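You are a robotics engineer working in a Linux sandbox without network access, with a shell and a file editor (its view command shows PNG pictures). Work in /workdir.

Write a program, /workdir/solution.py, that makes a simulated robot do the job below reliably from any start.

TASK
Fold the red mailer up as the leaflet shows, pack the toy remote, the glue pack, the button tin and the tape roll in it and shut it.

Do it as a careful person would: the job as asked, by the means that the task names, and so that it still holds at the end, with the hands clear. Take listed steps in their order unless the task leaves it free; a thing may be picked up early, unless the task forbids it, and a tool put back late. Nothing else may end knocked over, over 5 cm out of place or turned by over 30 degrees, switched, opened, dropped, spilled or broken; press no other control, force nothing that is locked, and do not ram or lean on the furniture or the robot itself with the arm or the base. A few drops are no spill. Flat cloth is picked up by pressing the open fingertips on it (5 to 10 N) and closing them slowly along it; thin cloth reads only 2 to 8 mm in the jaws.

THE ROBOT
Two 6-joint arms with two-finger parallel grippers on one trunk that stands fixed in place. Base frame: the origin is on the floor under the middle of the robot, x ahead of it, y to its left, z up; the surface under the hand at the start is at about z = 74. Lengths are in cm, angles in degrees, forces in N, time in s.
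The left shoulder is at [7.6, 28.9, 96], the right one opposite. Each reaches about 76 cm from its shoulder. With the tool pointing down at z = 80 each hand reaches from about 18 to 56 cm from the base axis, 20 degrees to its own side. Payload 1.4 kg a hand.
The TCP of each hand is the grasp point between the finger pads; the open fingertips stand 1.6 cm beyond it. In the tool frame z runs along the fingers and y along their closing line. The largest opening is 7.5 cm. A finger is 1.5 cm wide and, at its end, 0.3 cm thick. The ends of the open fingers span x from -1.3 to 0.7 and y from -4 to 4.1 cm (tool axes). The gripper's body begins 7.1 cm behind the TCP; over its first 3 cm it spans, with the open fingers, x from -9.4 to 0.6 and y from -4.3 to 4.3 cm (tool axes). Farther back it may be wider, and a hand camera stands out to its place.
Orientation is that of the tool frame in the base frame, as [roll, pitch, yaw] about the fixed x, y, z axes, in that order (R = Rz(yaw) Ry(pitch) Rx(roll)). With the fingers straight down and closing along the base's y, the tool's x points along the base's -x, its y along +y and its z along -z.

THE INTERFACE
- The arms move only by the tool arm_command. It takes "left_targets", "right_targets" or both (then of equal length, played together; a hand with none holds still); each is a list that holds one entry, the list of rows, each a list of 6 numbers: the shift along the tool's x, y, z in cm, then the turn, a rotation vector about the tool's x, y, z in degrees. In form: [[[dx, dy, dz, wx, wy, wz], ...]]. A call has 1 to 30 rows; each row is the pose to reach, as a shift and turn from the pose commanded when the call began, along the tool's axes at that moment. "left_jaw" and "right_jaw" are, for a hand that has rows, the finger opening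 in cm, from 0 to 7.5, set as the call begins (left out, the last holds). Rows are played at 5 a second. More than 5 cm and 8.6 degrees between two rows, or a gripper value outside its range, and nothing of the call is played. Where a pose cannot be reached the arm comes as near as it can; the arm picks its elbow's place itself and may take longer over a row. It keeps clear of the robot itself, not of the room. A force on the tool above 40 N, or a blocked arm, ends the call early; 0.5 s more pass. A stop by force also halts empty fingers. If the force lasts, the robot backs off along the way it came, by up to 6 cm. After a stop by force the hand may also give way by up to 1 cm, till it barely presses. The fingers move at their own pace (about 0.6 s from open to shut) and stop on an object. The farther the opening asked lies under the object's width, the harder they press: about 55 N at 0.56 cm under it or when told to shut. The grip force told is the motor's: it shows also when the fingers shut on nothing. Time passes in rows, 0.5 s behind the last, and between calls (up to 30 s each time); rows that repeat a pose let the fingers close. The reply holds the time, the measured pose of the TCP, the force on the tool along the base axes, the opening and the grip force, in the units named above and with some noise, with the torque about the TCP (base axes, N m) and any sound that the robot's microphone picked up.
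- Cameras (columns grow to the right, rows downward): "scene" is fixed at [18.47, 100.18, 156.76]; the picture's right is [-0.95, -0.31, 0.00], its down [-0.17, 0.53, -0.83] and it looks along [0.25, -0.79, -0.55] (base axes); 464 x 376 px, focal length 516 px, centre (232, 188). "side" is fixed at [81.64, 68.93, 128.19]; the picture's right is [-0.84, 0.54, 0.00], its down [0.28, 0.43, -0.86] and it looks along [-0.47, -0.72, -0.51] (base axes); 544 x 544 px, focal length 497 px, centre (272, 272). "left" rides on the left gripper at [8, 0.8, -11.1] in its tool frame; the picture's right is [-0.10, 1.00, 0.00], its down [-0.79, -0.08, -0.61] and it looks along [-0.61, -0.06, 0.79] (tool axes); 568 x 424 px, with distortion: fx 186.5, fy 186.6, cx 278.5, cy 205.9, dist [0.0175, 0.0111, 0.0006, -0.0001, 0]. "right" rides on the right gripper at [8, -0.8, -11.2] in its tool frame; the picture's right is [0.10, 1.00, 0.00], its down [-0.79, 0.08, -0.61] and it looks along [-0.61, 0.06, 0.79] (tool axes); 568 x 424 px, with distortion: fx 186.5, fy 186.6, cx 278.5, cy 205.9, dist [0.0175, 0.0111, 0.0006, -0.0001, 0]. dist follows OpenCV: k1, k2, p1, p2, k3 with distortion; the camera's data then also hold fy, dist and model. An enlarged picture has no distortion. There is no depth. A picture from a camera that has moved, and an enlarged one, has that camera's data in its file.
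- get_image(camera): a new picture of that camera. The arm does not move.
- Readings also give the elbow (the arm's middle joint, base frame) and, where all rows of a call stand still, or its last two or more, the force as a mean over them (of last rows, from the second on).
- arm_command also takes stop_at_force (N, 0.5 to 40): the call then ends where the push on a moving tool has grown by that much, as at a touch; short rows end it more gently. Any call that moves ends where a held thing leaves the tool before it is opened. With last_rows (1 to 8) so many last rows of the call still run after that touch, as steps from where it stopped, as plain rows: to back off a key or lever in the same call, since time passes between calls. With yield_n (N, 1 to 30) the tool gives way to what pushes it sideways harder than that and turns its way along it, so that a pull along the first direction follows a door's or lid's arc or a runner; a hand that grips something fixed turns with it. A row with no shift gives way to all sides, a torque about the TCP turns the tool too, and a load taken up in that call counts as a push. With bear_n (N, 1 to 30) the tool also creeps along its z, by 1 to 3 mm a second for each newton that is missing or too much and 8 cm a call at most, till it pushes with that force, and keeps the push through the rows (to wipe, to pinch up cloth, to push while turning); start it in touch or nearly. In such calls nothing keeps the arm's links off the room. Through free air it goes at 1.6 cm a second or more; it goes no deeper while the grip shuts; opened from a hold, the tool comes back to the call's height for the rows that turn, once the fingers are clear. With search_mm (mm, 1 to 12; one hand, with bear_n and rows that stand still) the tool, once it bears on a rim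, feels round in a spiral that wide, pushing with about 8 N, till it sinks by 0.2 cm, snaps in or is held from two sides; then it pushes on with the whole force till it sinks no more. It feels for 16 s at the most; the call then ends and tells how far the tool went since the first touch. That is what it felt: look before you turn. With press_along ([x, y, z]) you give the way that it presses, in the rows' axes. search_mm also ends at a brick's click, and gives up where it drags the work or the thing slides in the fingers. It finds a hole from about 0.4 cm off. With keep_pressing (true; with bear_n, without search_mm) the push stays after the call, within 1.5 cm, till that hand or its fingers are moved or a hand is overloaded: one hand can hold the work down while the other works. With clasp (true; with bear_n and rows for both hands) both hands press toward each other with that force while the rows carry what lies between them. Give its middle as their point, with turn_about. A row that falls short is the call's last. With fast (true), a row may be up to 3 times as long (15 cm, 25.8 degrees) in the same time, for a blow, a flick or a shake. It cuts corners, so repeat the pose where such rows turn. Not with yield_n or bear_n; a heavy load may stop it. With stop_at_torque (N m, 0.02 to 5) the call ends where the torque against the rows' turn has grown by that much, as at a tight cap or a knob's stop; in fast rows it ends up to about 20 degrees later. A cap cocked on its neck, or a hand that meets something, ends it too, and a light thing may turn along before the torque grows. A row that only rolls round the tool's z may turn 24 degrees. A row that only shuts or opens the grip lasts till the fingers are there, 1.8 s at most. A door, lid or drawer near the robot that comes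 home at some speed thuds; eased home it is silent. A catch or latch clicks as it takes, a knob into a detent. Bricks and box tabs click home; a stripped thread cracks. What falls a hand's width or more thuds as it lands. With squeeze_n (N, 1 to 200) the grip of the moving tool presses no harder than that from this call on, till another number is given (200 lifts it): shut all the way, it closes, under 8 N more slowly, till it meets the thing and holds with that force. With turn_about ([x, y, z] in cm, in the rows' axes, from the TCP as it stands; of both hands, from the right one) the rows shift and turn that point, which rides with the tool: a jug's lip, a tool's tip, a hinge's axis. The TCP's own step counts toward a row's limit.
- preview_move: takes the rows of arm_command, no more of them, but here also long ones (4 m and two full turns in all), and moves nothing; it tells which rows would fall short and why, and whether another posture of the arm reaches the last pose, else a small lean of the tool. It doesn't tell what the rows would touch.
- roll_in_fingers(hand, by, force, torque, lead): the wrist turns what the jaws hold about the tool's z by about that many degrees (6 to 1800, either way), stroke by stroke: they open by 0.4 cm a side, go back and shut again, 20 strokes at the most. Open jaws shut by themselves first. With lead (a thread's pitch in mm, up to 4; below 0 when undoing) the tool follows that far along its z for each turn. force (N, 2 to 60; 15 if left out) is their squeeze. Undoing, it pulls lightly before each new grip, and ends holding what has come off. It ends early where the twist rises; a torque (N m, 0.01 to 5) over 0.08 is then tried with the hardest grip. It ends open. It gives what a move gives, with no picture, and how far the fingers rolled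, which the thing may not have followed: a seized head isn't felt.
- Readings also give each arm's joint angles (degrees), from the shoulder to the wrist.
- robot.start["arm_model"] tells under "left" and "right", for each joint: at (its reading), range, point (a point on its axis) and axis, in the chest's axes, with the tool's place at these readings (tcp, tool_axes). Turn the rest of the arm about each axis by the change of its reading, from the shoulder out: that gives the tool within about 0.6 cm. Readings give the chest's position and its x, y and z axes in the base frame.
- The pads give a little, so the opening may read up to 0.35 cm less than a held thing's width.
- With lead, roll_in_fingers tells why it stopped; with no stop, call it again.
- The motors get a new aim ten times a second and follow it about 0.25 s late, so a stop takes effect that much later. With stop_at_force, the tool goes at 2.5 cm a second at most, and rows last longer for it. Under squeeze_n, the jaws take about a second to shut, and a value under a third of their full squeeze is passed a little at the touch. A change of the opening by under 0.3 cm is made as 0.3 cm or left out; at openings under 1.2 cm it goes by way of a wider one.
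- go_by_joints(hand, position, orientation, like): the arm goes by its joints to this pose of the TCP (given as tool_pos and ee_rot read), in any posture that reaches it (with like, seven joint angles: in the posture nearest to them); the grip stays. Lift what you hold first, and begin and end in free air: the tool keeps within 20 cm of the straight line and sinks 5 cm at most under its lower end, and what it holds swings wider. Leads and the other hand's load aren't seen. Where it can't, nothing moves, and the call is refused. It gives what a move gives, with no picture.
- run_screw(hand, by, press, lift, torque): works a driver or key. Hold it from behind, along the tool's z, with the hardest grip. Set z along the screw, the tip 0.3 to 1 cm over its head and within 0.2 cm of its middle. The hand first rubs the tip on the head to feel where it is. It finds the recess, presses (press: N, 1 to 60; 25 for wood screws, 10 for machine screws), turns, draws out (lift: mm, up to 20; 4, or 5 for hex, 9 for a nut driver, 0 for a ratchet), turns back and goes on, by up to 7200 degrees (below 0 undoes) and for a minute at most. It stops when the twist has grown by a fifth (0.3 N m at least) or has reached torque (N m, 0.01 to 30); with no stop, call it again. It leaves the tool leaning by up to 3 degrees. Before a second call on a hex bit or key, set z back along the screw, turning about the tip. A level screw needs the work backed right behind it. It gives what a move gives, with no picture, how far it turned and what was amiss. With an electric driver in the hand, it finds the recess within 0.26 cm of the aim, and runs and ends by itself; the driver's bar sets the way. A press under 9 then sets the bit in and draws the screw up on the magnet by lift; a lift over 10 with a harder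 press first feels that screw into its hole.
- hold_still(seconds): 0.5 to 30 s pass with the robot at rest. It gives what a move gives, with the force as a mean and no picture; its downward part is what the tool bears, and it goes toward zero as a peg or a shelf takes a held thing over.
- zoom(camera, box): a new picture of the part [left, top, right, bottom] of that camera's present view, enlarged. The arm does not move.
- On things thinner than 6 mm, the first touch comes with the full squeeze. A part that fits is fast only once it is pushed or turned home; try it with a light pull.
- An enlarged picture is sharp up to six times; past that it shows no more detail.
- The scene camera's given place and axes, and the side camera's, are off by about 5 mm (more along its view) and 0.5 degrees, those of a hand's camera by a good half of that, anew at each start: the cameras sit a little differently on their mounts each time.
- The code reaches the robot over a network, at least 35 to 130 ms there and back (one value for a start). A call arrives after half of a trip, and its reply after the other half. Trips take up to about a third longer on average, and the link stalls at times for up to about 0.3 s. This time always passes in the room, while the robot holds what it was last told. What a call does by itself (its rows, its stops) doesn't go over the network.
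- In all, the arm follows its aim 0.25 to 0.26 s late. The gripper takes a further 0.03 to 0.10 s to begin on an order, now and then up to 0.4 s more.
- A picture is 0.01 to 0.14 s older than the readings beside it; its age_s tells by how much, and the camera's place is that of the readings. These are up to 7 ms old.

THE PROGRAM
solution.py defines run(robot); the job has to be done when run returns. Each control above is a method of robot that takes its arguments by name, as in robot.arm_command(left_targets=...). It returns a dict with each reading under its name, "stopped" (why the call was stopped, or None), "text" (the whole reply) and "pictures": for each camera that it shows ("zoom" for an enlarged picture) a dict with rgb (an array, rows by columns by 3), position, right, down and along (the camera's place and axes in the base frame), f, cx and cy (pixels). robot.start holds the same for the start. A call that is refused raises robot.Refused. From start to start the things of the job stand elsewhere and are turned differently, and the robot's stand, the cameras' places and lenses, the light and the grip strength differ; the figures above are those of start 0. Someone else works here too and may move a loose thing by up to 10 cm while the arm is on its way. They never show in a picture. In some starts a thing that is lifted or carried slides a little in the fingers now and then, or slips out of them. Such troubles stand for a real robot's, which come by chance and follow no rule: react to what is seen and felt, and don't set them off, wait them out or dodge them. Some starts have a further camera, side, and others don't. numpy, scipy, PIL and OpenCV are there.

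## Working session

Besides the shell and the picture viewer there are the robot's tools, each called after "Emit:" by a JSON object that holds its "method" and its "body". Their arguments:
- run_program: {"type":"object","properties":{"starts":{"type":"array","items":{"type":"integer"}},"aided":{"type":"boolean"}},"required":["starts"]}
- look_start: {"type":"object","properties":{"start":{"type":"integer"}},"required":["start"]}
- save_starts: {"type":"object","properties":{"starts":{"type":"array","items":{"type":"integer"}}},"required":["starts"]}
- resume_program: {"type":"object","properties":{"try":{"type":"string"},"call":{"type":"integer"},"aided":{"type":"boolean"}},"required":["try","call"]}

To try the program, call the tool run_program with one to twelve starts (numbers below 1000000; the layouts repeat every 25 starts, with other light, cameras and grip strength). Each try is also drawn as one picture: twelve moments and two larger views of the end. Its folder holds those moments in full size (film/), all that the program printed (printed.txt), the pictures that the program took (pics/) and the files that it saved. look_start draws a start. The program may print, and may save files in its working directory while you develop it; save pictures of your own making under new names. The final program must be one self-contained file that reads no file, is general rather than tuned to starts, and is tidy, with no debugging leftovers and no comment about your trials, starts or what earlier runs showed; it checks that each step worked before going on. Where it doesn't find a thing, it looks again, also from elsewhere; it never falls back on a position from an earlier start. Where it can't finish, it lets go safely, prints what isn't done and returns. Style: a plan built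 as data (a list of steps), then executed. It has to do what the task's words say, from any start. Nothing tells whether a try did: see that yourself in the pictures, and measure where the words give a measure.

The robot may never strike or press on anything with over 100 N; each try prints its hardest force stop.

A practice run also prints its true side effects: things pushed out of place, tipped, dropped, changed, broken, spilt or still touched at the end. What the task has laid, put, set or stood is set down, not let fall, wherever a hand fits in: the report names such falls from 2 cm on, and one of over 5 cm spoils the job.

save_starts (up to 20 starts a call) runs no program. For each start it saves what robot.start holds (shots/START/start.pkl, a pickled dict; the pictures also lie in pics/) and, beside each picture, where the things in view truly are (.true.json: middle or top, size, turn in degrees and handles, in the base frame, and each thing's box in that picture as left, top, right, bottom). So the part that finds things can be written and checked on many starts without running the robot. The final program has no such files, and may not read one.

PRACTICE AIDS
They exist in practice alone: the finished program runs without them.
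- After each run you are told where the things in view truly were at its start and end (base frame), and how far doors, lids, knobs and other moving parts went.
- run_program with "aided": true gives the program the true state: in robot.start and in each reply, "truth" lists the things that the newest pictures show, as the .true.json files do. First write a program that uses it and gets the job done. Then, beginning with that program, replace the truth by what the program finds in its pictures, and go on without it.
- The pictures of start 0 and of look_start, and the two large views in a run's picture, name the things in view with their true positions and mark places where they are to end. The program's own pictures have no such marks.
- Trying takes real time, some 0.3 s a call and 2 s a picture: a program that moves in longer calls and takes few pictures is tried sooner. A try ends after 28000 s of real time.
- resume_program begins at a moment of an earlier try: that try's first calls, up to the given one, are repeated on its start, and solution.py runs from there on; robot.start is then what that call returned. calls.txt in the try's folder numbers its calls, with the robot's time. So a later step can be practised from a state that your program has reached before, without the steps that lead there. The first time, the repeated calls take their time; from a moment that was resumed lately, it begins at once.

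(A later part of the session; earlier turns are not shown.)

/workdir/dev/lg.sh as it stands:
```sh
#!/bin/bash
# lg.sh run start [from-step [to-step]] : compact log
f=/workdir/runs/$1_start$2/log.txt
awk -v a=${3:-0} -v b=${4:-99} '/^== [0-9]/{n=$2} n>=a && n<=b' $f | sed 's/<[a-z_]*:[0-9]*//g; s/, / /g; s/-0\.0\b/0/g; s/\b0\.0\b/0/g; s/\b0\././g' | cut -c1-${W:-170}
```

```bash
cd /workdir; W=220 bash dev/lg.sh 082 3 24 25; ls runs/082_start3/s5[5-9]*; ls runs | tail -22; cat tools/mont.py
```

```text
== 24 crease the tuck flap call 524 t 684
  [526 hold_wall:8] lid=-2 LT=86 LI=93 LW=92 d(-.1 0 -0) |l e[.2 .2 .3] w0.26
  <529 locate crease_tuck:14 t=685> (41.1 .3 -92) ag .89 lid=-2 LT=86 LI=93 LW=92 d(-.2 0 -0) | err
  [531 crease_tuck:16] lid=-2 LT=86 LI=93 LW=92 d(-.2 0 -0) |r e[-.6 .4 0] w4.52
  [533 crease_tuck:17] lid=-2 LT=86 LI=93 LW=92 d(-.2 0 -0) |r e[0 0 -.1] w4.52
  [535 crease_tuck:18] lid=-2 LT=86 LI=93 LW=92 d(-.2 0 -0) |r e[0 0 -.1] w0.20
  [537 crease_tuck:20] back=83 lid=-32 tuck=116 LT=86 LI=93 LW=92 d(-.3 .1 1) |r e[0 0 .7] w0.23 |l e[.1 .2 .2] w0.26
  [540 crease_tuck:23] back=83 lid=-10 tuck=75 LT=86 LI=93 LW=92 d(-.2 0 1) |r e[.2 .2 0] w0.20 |l e[.1 .2 .1] w0.26
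  [542 crease_tuck:24] lid=-12 tuck=75 LT=86 LI=93 LW=92 d(-.2 0 1) |r e[0 0 0] w4.03
  [544 release_wall:3] lid=-12 tuck=75 LT=86 LI=93 LW=92 d(-.2 0 1) |l e[.1 0 .2] w0.26
  [546 release_wall:4] lid=-12 tuck=75 LT=86 LI=93 LW=92 d(-.2 0 1) |l e[-.1 .1 0] w2.97
  <549 locate crease_tuck:27 t=721> (41.3 .5 -92) ag .90 lid=-12 tuck=75 LT=86 LI=93 LW=92 d(.1 -.2 0) | err lid+2 tuck-7
== 25 shut the lid call 550 t 723
  [552 shut_lid:7] lid=-12 tuck=68 LT=86 LI=93 LW=92 d(.1 -.2 0) |l e[-.1 -.1 .1] w0.00
  [554 cage_tuck:12] lid=-12 tuck=68 LT=86 LI=93 LW=92 d(.1 -.2 0) |r e[-.2 -.2 .4] w5.31
  [556 cage_tuck:13] lid=16 tuck=110 LT=86 LI=93 LW=92 d(.1 -.2 -1) |r e[-.3 0 .3] w5.35
  [558 cage_tuck:15] lid=10 tuck=116 LT=86 LI=93 LW=92 d(-.1 -.4 -1) |r e[-.3 .9 .7] w4.88
   moved toy remote [42.8 .3 75.2] -> [44.5 -2.5 75.3] -101.0 1
   moved glue pack [38.2 .4 75.3] -> [39.7 -1.6 75.3] -100.0 1
   moved button tin [38.2 -5.9 75.3] -> [38.8 -8.0 75.3] -101.0 1
   moved tape roll [38.5 6.5 75.2] -> [40.7 4.5 75.3] 148.0 1
  [560 shut_lid:18] lid=58 tuck=116 LT=86 LI=93 d(2.0 1.2 -8) |r e[1.7 1.3 2.0] w4.95 |l e[-1.6 -.3 1.5] w0.00
   moved toy remote [44.5 -2.5 75.3] -> [40.2 -4.1 76.1] -118.0 7
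   moved glue pack [39.7 -1.6 75.3] -> [35.8 -1.8 75.6] -116.0 7
   moved button tin [38.8 -8.0 75.3] -> [32.3 -7.4 75.6] -117.0 7
   moved tape roll [40.7 4.5 75.3] -> [38.6 3.9 75.6] 132.0 7
  [562 shut_lid:20] lid=53 tuck=69 LT=87 LI=93 d(3.3 -2.5 -25) up0.6/7 |r e[-.4 .5 .8] w5.45 |l e[-.4 -.4 -1.2] w0.00
  [564 shut_lid:22] lid=27 tuck=62 LT=87 LI=92 LW=92 d(3.2 -3.1 -24) |l e[-.3 -.3 -.6] w0.00 |r e[0 .2 .2] w5.45
  [567 shut_lid:24] lid=22 tuck=62 LT=88 LI=91 LW=92 d(3.4 -2.9 -24) |l e[-.2 .3 .1] w0.00 |r e[.2 .1 .1] w5.45
  <571 locate shut_lid:27 t=761> (38.5 -2.9 -116) ag .70 lid=22 tuck=62 LT=88 LI=91 LW=92 d(.1 -.2 0) | err lid+107 tuck+58
== end call 572
runs/082_start3/s552_shut_lid_7.jpg
runs/082_start3/s554_cage_tuck_12.jpg
runs/082_start3/s556_cage_tuck_13.jpg
runs/082_start3/s558_cage_tuck_15.jpg
runs/082_start3/s560_shut_lid_18.jpg
runs/082_start3/s562_shut_lid_20.jpg
runs/082_start3/s564_shut_lid_22.jpg
runs/082_start3/s567_shut_lid_24.jpg
070_start0
070_start3
070_start9
071_start0
071_start3
071_start7
071_start8
072_start3
073_start3
074_start3
075_start3
076_start3
077_start3
078_start3
079_start3
080_start3
081_start3
082_start0
082_start3
082_start7
082_start8
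083_start7
import sys
from PIL import Image
def mont(files, cols, out, scale=1.0):
    ims=[Image.open(f).convert('RGB') for f in files]
    ims=[i.resize((int(i.width*scale),int(i.height*scale)),Image.LANCZOS) for i in ims]
    W=max(i.width for i in ims);H=max(i.height for i in ims)
    rows=(len(ims)+cols-1)//cols
    M=Image.new('RGB',(W*cols,H*rows))
    for j,i in enumerate(ims): M.paste(i,((j%cols)*W,(j//cols)*H))
    M.save(out)
if __name__=='__main__':
    mont(sys.argv[4:],int(sys.argv[2]),sys.argv[1],float(sys.argv[3]))
```

```bash
cd /workdir; W=220 bash dev/lg.sh 069 9 0 99 | tail -40; ls runs/069_start9/*.jpg | tail -20; cat dev/model.py | head -60
```

```text
# dev only: clearance model and viewer
from scipy.spatial import cKDTree
from PIL import Image
def _box(x0,x1,y0,y1,z0,z1,s=0.8):
    g=[np.linspace(a,b,max(2,int(abs(b-a)/s)+1)) for a,b in ((x0,x1),(y0,y1),(z0,z1))]
    P=np.stack(np.meshgrid(*g,indexing='ij'),-1); m=np.ones(P.shape[:3],bool); m[1:-1,1:-1,1:-1]=False; return P[m]
def _cyl(a,b,r,s=1.2):
    a,b=np.array(a,float),np.array(b,float); d=unit(b-a); e=unit(np.cross(d,[.3,.5,.81])); f=np.cross(d,e)
    t=np.linspace(0,1,max(2,int(np.linalg.norm(b-a)/s)+1)); an=np.linspace(0,2*np.pi,max(6,int(6.28*r/s)),endpoint=False)
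    ring=np.outer(np.cos(an),e)+np.outer(np.sin(an),f)
    return np.vstack([(a+np.outer(t,b-a))[:,None]+r*ring[None]][0].reshape(-1,3).tolist()+[*(a+r*.5*ring),*(b+r*.5*ring),a,b])
_F=[]
for t in np.arange(0,7.31,0.3):
    xl=np.interp(t,[0,0.4,3.7,5.2,6.1,7.3],[-0.7,-1.1,-4.0,-6.2,-9.3,-9.3]); xr=np.interp(t,[0,7.3],[0.6,1.0]); th=np.interp(t,[0,2,3,5,6,7.3],[0.27,0.55,0.8,1.6,2.2,2.3])
    for x in np.linspace(xl,xr,max(3,int((xr-xl)/0.4)+1)): _F+=[(x,0,1.6-t),(x,th,1.6-t)]
_F=np.array(_F); _B=_box(-9.2,0.8,-4.4,4.4,-5.8,-8.2); _W=np.vstack([_cyl((-4.4,0,-8),(-4.4,0,-19.7),2.9),_box(-9.3,-7,-1.4,1.4,-8,-10.8)])
_C=np.vstack([_box(7.3,10,-1.9,1.9,-10.6,-13.4),_cyl((-1.5,0,-12.8),(7.5,0,-12),0.5)])
def parts(K,T,jaw):
    q,m=K.inverse(T); F,p,a=K.forward(q); W=at(F,K.wrist); o=-a[4]*np.sign(a[4]@(W-p[4]))
    return {'f+':at(F,_F+[0,jaw/2,0]),'f-':at(F,_F*[1,-1,1]-[0,jaw/2,0]),'body':at(F,_B),'wrist':at(F,_W),'cam':at(F,_C),
      'motor':_cyl(W+3*o,W+8.8*o,3.0),'j4':_cyl(p[3]-3.5*a[3],p[3]+3.5*a[3],3.2),'fore':_cyl(p[3],p[2],3.6,1.6),'upper':_cyl(p[1],p[2],4.2,2.5)},q,m
def panel_dist(P,poses):
    out={}
    for n,T in poses.items():
        q=at(inv(T),P); o=PANELS[n][3]; lo,hi=o.min(0),o.max(0)
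        near=(np.abs(q[:,2]-.15)<3)&(q[:,0]>lo[0]-3)&(q[:,0]<hi[0]+3)&(q[:,1]>lo[1]-3)&(q[:,1]<hi[1]+3)
        if not near.any(): continue
        q=q[near]; h=cv2.convexHull(o.astype(np.float32))[:,0].astype(float); e=np.roll(h,-1,0)-h; nn=np.stack([e[:,1],-e[:,0]],1)/np.linalg.norm(e,axis=1)[:,None]
        d=np.maximum(0,((q[:,None,:2]-h[None])*nn[None]).sum(-1).max(1)); out[n]=float(np.hypot(d,np.maximum(0,np.abs(q[:,2]-.15)-.15)).min())
    return out
def clear(KS,hands,M,ang,lim=1.0):
    S={k:parts(KS[k],*v) for k,v in hands.items()}; poses=panel_poses(M,ang); msg=[]
    for k,(pp,q,m) in S.items():
        if m<4: msg.append('%s LIMIT %.0f %s'%(k[0],m,q.round(0)))
        for n,P in pp.items():
            if n in('upper','elbow'): continue
            if n[0]!='f' or n=='fore':
                if P[:,2].min()<TABLE+1.2: msg.append('%s.%s/table %.1f'%(k[0],n,P[:,2].min()-TABLE))
            for pn,d in panel_dist(P,poses).items():
                if d<lim: msg.append('%s.%s/%s %.1f'%(k[0],n,pn.replace('right ','R').replace('left ','L'),d))
    if len(S)==2:
        best=min((cKDTree(P).query(Q)[0].min(),a,b) for a,P in S['left'][0].items() for b,Q in S['right'][0].items())
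        if best[0]<5: msg.append('ARMS %.1f %s-%s'%best)
    return msg,S
def draw(S,M,ang,view,size=330,scale=6.,mid=(0,0,9)):
    az,el=view; d=M[:3,:3]@np.array([sin(az)*cos(el),-cos(az)*cos(el),sin(el)]); r=M[:3,:3]@np.array([cos(az),sin(az),0]); u=np.cross(d,r); c=at(M,mid)
    px=lambda P: (np.stack([(P-c)@r,-(P-c)@u],1)*scale+size/2).astype(np.int32)
    im=np.full((size,size,3),255,np.uint8); items=[]
    for n,T in panel_poses(M,ang).items():
        P=at(T,np.c_[PANELS[n][3],np.full(len(PANELS[n][3]),.15)]); items.append(((P.mean(0)-c)@d-(30 if n=='floor' and el>5 else 0),px(P),(230,90,90)))
    for k,(pp,q,m) in S.items():
        for n,P in pp.items(): items.append(((P.mean(0)-c)@d,cv2.convexHull(px(P))[:,0],(90,170,90) if k=='left' else (90,120,220)))
    for _,P,col in sorted(items,key=lambda t:t[0]):
        o=im.copy(); cv2.fillPoly(o,[P],col); im=cv2.addWeighted(o,.55,im,.45,0); cv2.polylines(im,[P],True,(0,0,0),1,cv2.LINE_AA)
    return im
def sheet(cases,KS,M,views=((0,0),(90,0),(0,89)),out='/tmp/a.png',cols=2,**kw):
    ims=[]
    for name,hands,ang in cases:
        msg,S=clear(KS,hands,M,ang); print(name,'|',' ; '.join(msg),'|',*[s[1].round(0) for s in S.values()])
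        im=np.hstack([draw(S,M,ang,v,**kw) for v in views]); cv2.putText(im,name,(4,14),0,.5,(0,0,0),1); ims.append(im)awk: fatal: cannot open file `/workdir/runs/069_start9/log.txt' for reading: No such file or directory
ls: cannot access 'runs/069_start9/*.jpg': No such file or directory
```

```bash
cd /workdir; ls runs/069_start9 | head -30; grep -n -i "cage\|shut\|lid" runs/069_start9/printed.txt | tail -30 | cut -c1-200; python3 tools/mont.py /tmp/m.png 3 0.7 runs/082_start3/s554_cage_tuck_12.jpg runs/082_start3/s556_cage_tuck_13.jpg runs/082_start3/s558_cage_tuck_15.jpg runs/082_start3/s560_shut_lid_18.jpg runs/082_start3/s562_shut_lid_20.jpg runs/082_start3/s567_shut_lid_24.jpg
```

```text
calls.txt
film
film.png
pics
printed.txt
s314_caged.png
s323_crept.png
s326_free.png
s330_caged.png
s333_carried.png
s335_off.png
s337_shut.png
s340_free.png
s343_end.png
solution.py
state_shut.pkl
1:  [314 caged] front=90 back=91 lid=22 tuck=110 LT=82 LW=102 RO=90 RT=81 RI=98 RW=100 (39.5, 2.7, 74.1, -81.0, 0)
3:   w 4.07 lid 28
4:   w 4.07 lid 28
5:   w 4.07 lid 28
6:   w 4.07 lid 28
7:   w 4.07 lid 28
8:   w 4.07 lid 28
9:   w 4.07 lid 28
10:  [323 crept] front=90 back=91 lid=26 tuck=116 LT=82 LW=102 RO=90 RT=81 RI=98 RW=100 (39.5, 2.8, 74.1, -81.0, 0)
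12:  [326 free] front=90 back=91 lid=9 tuck=68 LW=102 RBE=90 RO=90 RT=81 RI=98 RW=100 (38.8, 2.3, 74.1, -82.0, 0)
14:  [330 caged] front=90 back=91 lid=33 tuck=107 LO=90 LT=82 LI=98 LW=102 RT=81 RW=100 (39.1, 2.3, 74.1, -82.0, 0)
17:   lid 37.06300890418348
18:  [333 carried] front=90 lid=77 tuck=115 LFE=90 LO=90 LT=82 LI=98 LW=102 RT=81 RW=100 (39.9, 2.5, 74.1, -81.0, 0)
21:   lid 79.41593734358726
22:  [335 off] front=89 back=91 lid=86 tuck=93 LFE=90 LO=90 LT=82 LI=98 LW=101 RT=81 (40.6, 2.6, 74.1, -80.0, 0)
25:  [337 shut] front=89 back=91 lid=91 tuck=88 LFE=90 LO=90 LT=82 LI=98 LW=101 RT=81 (40.6, 2.6, 74.1, -80.0, 0)
30:== mark shut call 341
```

View /tmp/m.png

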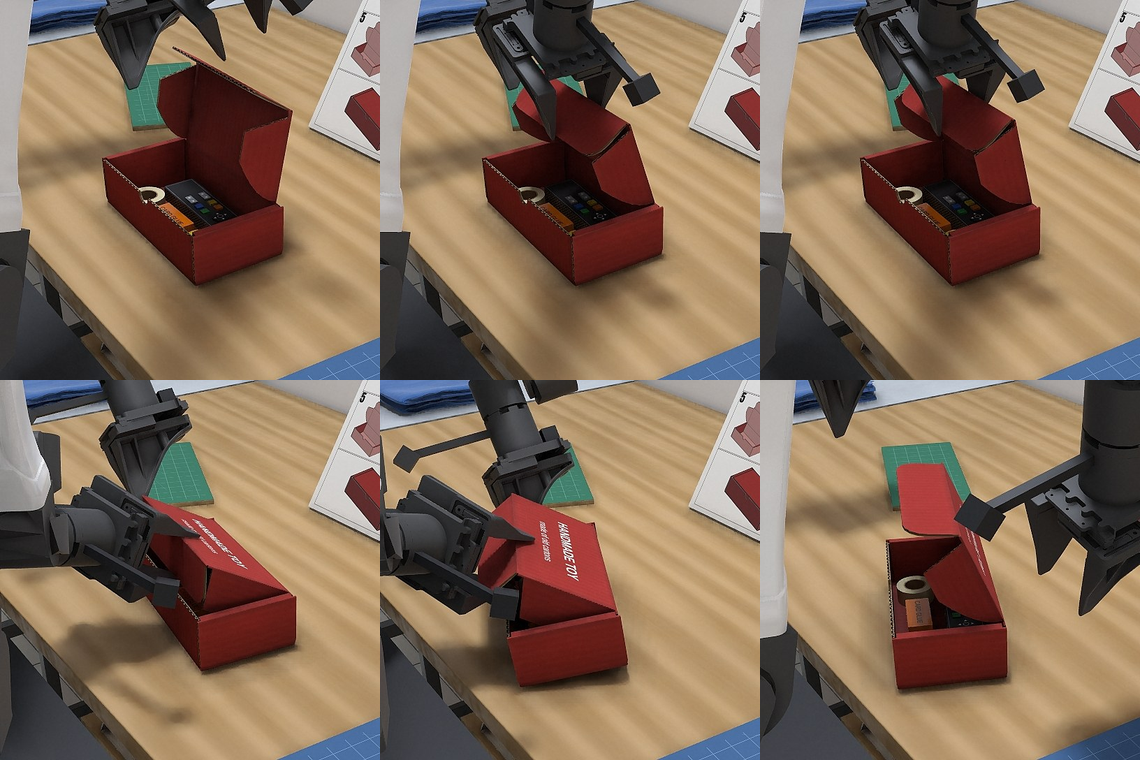

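```bash
cd /workdir; cp -r src src_old_083; cat dev/sub.py; cat dev/dry.py; W=200 bash dev/lg.sh 082 0 22 22; W=200 bash dev/lg.sh 082 3 22 23;  W=200 bash dev/lg.sh 083 7 14 14
```

```text
def sub(path, pairs):
    path = '/workdir/' + path; s = open(path).read()
    for a, b in pairs:
        assert s.count(a) == 1, (path, a, s.count(a)); s = s.replace(a, b)
    open(path, 'w').write(s)
def between(path, start, end, new):
    path = '/workdir/' + path; s = open(path).read(); assert s.count(start) == 1, (start, s.count(start))
    i = s.index(start); j = s.index(end, i + 1) if end else len(s); open(path, 'w').write(s[:i] + new + s[j:])
"""dry.py layout x y yaw [first last]: plays the plan on a fake robot, reports reach and clearance trouble"""
exec(open('/workdir/dev/base.py').read()); exec(open('/workdir/dev/model.py').read())
for _f in glob.glob('/workdir/src/y_*.py'): exec(open(_f).read())
exec(open('/workdir/dev/dbg.py').read()); os.makedirs('/tmp/dry', exist_ok=True); os.chdir('/tmp/dry')
FULL = os.environ.get('FULL'); WORST = {}
def note(kind, value, more=''):
    key = (kind, STEP[0], sys._getframe(1).f_locals.get('who', ''))
    if value < WORST.get(key, (99,))[0]: WORST[key] = (value, more)
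STEP = [0]
class Fake:
    class Refused(Exception): pass
    def __init__(s, n):
        s.start = shot(n); s.K = {k: Linkage(s.start, k) for k in SIDES}
        s.T = {k: read_pose(s.start, k) for k in s.K}; s.jaw = {k: 7.5 for k in s.K}; s.held = 0.25
    def reply(s):
        r = dict(stopped=None, text='t: 0 click', t=0, pictures={}, truth=[])
        for k in s.K:
            q = s.K[k].inverse(s.T[k])[0]
            if s.job: a = s.job.arms[k]; q = a.planned
            F = s.K[k].forward(q)[0]; r[k + '_tool_pos'] = F[:3, 3]; r[k + '_ee_rot'] = Rotation.from_matrix(F[:3, :3]).as_euler('xyz', degrees=True)
            r[k + '_joint angles'] = np.insert(q, 2, 0); r[k + '_gripper_width'] = s.jaw[k] or s.held
        return r
    def arm_command(s, **kw):
        who = caller().replace('arm_command:1<', '')
        s.held = {12: 4.0, 10: 5.8 if PLAN[STEP[0]][1] is pack else 0.9, 200: 0.25}.get(kw.get('squeeze_n'), s.held); T0 = dict(s.T); N = max(len(kw[k + '_targets'][0]) for k in s.K if k + '_targets' in kw)
        for i in range(N):
            for k in s.K:
                if k + '_targets' in kw: s.T[k] = T0[k] @ nudge(kw[k + '_targets'][0][i]); s.jaw[k] = kw.get(k + '_jaw', s.jaw[k])
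            if i % 3 == 0 or i == N - 1:
                S = {k: parts(s.K[k], s.T[k], s.jaw[k])[0] for k in s.K}; LK = ('motor', 'j4', 'fore', 'upper')
                if FULL:
                    C = {k: [np.vstack([P[::1 if l else 3] for n, P in S[k].items() if (n in LK) == l]) for l in (False, True)] for k in S}
                    for l1 in (0, 1):
                        tree = cKDTree(C['left'][l1])
                        for l2 in (0, 1):
                            d = tree.query(C['right'][l2], distance_upper_bound=6)[0].min() - (0, 0.7, 1.7)[l1 + l2]
                            if d < 2.5: note('ARMS', d, ('hands', 'hand-link', 'links')[l1 + l2])
                for k in S:
                    P = np.vstack([S[k][n] for n in S[k] if n not in ('upper', 'fore')])
                    d = min(np.maximum(P[:, 0] - 16.5, P[:, 2] - 85.8).min(), np.maximum(np.hypot(S[k]['cam'][:, 0] - 6, abs(S[k]['cam'][:, 1]) - 30) - 5.5, S[k]['cam'][:, 2] - 100).min())
                    if d < 0.7: note('BODY', d, k)
        return s.reply()
    def hold_still(s, **kw): return s.reply()
class Dry(Job):
    def locate(s, *unknown):
        if STEP[0] == 2 and unknown: s.angles['right front ear'] = 30
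        for k in unknown: s.angles.setdefault(k, 0)
    def find(s, name, side=None):
        x = {t['name']: t for t in s.robot.start['truth']}[name]; return np.array(x['centre']) - Z * GOODS[name][0][2] / 2, x['yaw']
    def row(s, arm, goal, push):
        T = Job.row(s, arm, goal, push); who = caller()
        if arm.margin < 3: note('IK', arm.margin, '%s %s' % (arm.side, arm.planned.round(0)))
        if FULL:
            pp = parts(s.robot.K[arm.side], goal, s.robot.jaw[arm.side])[0]; tip = at(goal, TIP); poses = panel_poses(s.place, s.angles)
            for n, P in pp.items():
                z = P[(P - tip) @ goal[:3, 2] < -3][:, 2]
                if len(z) and z.min() < TABLE + 1: note('TABLE', z.min() - TABLE, arm.side + ' ' + n)
                if n != 'upper' and (FULL == '2' or n[:2] not in ('f+', 'f-') or abs(at(inv(s.place), tip)[2]) > 9 and not push.any()):
                    for pn, d in panel_dist(P, poses).items():
                        if d < 0.8: note('BOX', d, '%s %s %s tip %s' % (arm.side, n, pn, at(inv(s.place), tip).round(1)))
        return T
def dry(n, x, y, yaw, first=2, last=99):
    F = Fake(n); F.job = None; job = F.job = Dry(F); job.place = job.home = on_table(x, y, yaw); job.room = np.ones((160, 280), np.float32) * (GROUND[..., 0] > float(os.environ.get('EDGE', 0))); WORST.clear()
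    if first == 0:
        job.place = on_table(39, 0, -90)
        for l in LOOKOUTS: job.move({k: job.target(k, *l) for k in SIDES}, dict.fromkeys(SIDES, 0))
        job.place = on_table(x, y, yaw)
    job.move({k: job.target(k, (14, -1, 11), 0, 12, 10) for k in SIDES})
    for i, (what, step, *args) in list(enumerate(PLAN))[2:last + 1]:
        STEP[0] = i; step(job, *args)
    return [(k, v) for k, v in WORST.items() if k[1] >= first]
if __name__ == '__main__':
    a = sys.argv[1:]
    for k, v in dry(int(a[0]), *map(float, a[1:4]), *map(int, a[4:])): print(*k, '%.1f' % v[0], v[1])
== 22 fold the left wing in call 492 t 614
  [494 hold_wall:4]  d(-.2 0 -0) |r e[0 -.2 0] w2.99
  [496 hold_wall:5]  d(-.2 0 -0) |r e[-.1 -.1 0] w2.99
  [498 hold_wall:6]  d(-.3 .1 1) |r e[0 0 0] w0.26
  [500 hold_wall:8]  d(-.3 .1 -0) |r e[-.2 .1 .1] w0.26
  <503 locate fold_wing:11 t=623> (39.5 -5.5 -91) ag .78  d(-.4 0 -0) | err LW+4
  [504 fold_wing:13]  |l e[-.2 -.5 -.7] w0.00
  [507 fold_wing:14] LW=124 d(.1 .6 -3) |l e[-2.2 .8 .2] w0.00
  [509 fold_wing:16]  |l e[.1 .2 0] w0.00
  [510 fold_wing:17]  |l e[0 .2 0] w0.00
  <513 locate fold_wing:19 t=646> (40.1 -5.6 -94) ag .81 lid=-2 LW=75 d(0 -.1 -0) | err LW-24 lid-2 tuck+6
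Traceback (most recent call last):
  File "solution.py" line 1234 in fold_wing
    need(job.angles[wing] > 90 'the wing springs back too far')
    ~~~~^^^^^^^^^^^^^^^^^^^^^^^^^^^^^^^^^^^^^^^^^^^^^^^^^^^^^^^^
  File "solution.py" line 173 in need
    raise Failed(complaint)
<run_path>.Failed: the wing springs back too far

== 22 fold the left wing in call 477 t 608
  [479 hold_wall:4] LT=86 LI=93 d(-.1 -.1 0) |r e[-.1 -.1 0] w2.97
  [481 hold_wall:5] LT=86 LI=93 d(-.1 -.1 0) |r e[.1 -.1 -.1] w2.97
  [483 hold_wall:6] LT=86 LI=93 d(-.1 -.1 0) |r e[.1 -.1 -.2] w0.26
  [485 hold_wall:8] LT=86 LI=93 d(-.1 -.1 0) |r e[-.1 .1 0] w0.26
  <488 locate fold_wing:11 t=617> (40.4 .4 -90) ag .86 LT=86 LI=93 d(-.2 0 0) | err
  [489 fold_wing:13]  |l e[0 -.1 -.2] w0.00
  [492 fold_wing:14] lid=-6 LT=86 LI=93 LW=155 d(.1 .5 -3) |l e[-.8 .3 -.1] w0.00
  [494 fold_wing:16]  |l e[0 .1 .1] w0.00
  [495 fold_wing:17]  |l e[0 .2 .1] w0.00
  <498 locate fold_wing:19 t=641> (41.0 .3 -93) ag .85 LT=86 LI=93 LW=92 d(.1 -.1 -0) | err LW+5 lid-2 tuck+3
== 23 fold the right wing in call 499 t 643
  [501 hold_wall:4] LT=86 LI=93 LW=92 d(.1 -.1 -0) |l e[.3 -.2 .1] w3.00
  [503 hold_wall:5] LT=86 LI=93 LW=92 d(.1 -.1 -0) |l e[.1 .1 .1] w3.00
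  [505 hold_wall:6] LT=86 LI=93 LW=92 d(.1 -.1 -0) |l e[.1 .1 .1] w0.26
  [507 release_wall:3] LT=86 LI=93 LW=92 d(.1 -.1 -0) |r e[.1 -.2 -.2] w0.26
  [508 release_wall:4]  |r e[-.1 0 0] w2.97
  [510 hold_wall:8] LT=86 LI=93 LW=92 d(.1 -.1 -0) |l e[.2 .2 .3] w0.26
  <513 locate fold_wing:11 t=658> (40.9 .3 -94) ag .88 LT=86 LI=93 LW=92 d(0 -.1 0) | err tuck+2
  [514 fold_wing:13]  |r e[-.1 .2 0] w0.00
  [517 fold_wing:14] lid=-6 LT=86 LI=93 LW=92 RW=172 d(-.2 .2 1) |r e[-.1 .2 .1] w0.00
  [519 fold_wing:16]  |r e[0 .1 .1] w0.00
  [520 fold_wing:17]  |r e[0 .1 0] w0.00
  <523 locate fold_wing:19 t=683> (41.2 .3 -92) ag .92 lid=-2 LT=86 LI=93 LW=92 d(-.1 0 -0) | err lid-2 tuck+2
== 14 roll the right side wall in call 257 t 323
  [259 close_side:13] front=82 back=88 LBE=90 LO=9 RBE=90 RO=12 d(0 0 -0) |r e[.2 -.1 .1] w0.00 |l e[.3 .1 .1] w0.20
  [261 close_side:14] front=82 back=88 LBE=91 LO=9 RFE=89 RBE=90 RO=90 RI=4 d(-.1 -.2 -0) |r e[-.5 .1 .1] w0.00 |l e[.2 0 0] w0.20
  [263 close_side:16] front=82 back=88 LBE=92 LO=9 RFE=91 RBE=92 RO=90 RT=12 RI=9 d(-.3 -.3 -1) |r e[.6 -.2 -.1] w2.96
  [266 close_side:17] front=82 back=88 LBE=92 LO=9 RFE=90 RBE=90 RO=90 RT=94 RI=54 d(-.3 -.3 -1) |r e[-.4 -.7 -.5] w3.03
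  [268 close_side:24] front=82 back=88 LBE=92 LO=9 RFE=89 RBE=90 RO=89 RT=96 RI=64 d(-.3 -.3 -1) |r e[-.1 -.5 -.3] w3.03
  [270 close_side:27] front=82 back=88 LO=9 RFE=89 RO=89 RT=94 RI=68 d(-.1 -.2 1) |r e[-.6 0 0] w2.41 |l e[.1 -.7 -.5] w0.31
  [272 close_side:27] front=82 back=88 LO=9 RFE=89 RO=89 RT=86 RI=79 d(-.1 -.2 2) |r e[-.5 0 .2] w2.07 |l e[0 -.7 -.6] w0.31
  [274 close_side:27] front=82 back=88 LO=9 RFE=89 RO=89 RT=86 RI=79 d(-.2 -.3 2) |r e[-.5 0 .1] w2.07 |l e[0 -.8 -.6] w0.27
  [276 close_side:27] front=82 back=88 LO=9 RFE=89 RO=89 RT=83 RI=84 d(-.2 -.3 2) |r e[-.4 0 .1] w1.94 |l e[0 -.8 -.6] w0.27
  [278 close_side:27] front=82 back=88 LO=9 RFE=90 RBE=90 RO=90 RT=67 RI=112 d(-.3 -.3 2) |r e[0 0 0] w0.88 |l e[0 -.8 -.6] w0.24
  !! call 279 close_side:31 right hand out of reach approached as far as the arm can: row 10 (row 10: the arm would meet the robot's body; short by .5 cm and 1.0 degrees)
  !! call 279 close_side:31 heard: click click
  [280 close_side:31] front=82 back=88 LO=9 RFE=90 RO=90 RT=80 RI=100 d(-.3 -.3 2) |r e[0 0 0] w0.92
Traceback (most recent call last):
  File "solution.py" line 341 in move
    self.play({side: self.arms[side].orders(aims + aims[-1:] * hold) for side aims in rows.items()} options)
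    ~~~~~~~~~^^^^^^^^^^^^^^^^^^^^^^^^^^^^^^^^^^^^^^^^^^^^^^^^^^^^^^^^^^^^^^^^^^^^^^^^^^^^^^^^^^^^^^^^^^^^^^^^^
  File "solution.py" line 379 in play
    raise Failed('an arm was stopped on its way')
<run_path>.Failed: an arm was stopped on its way
```

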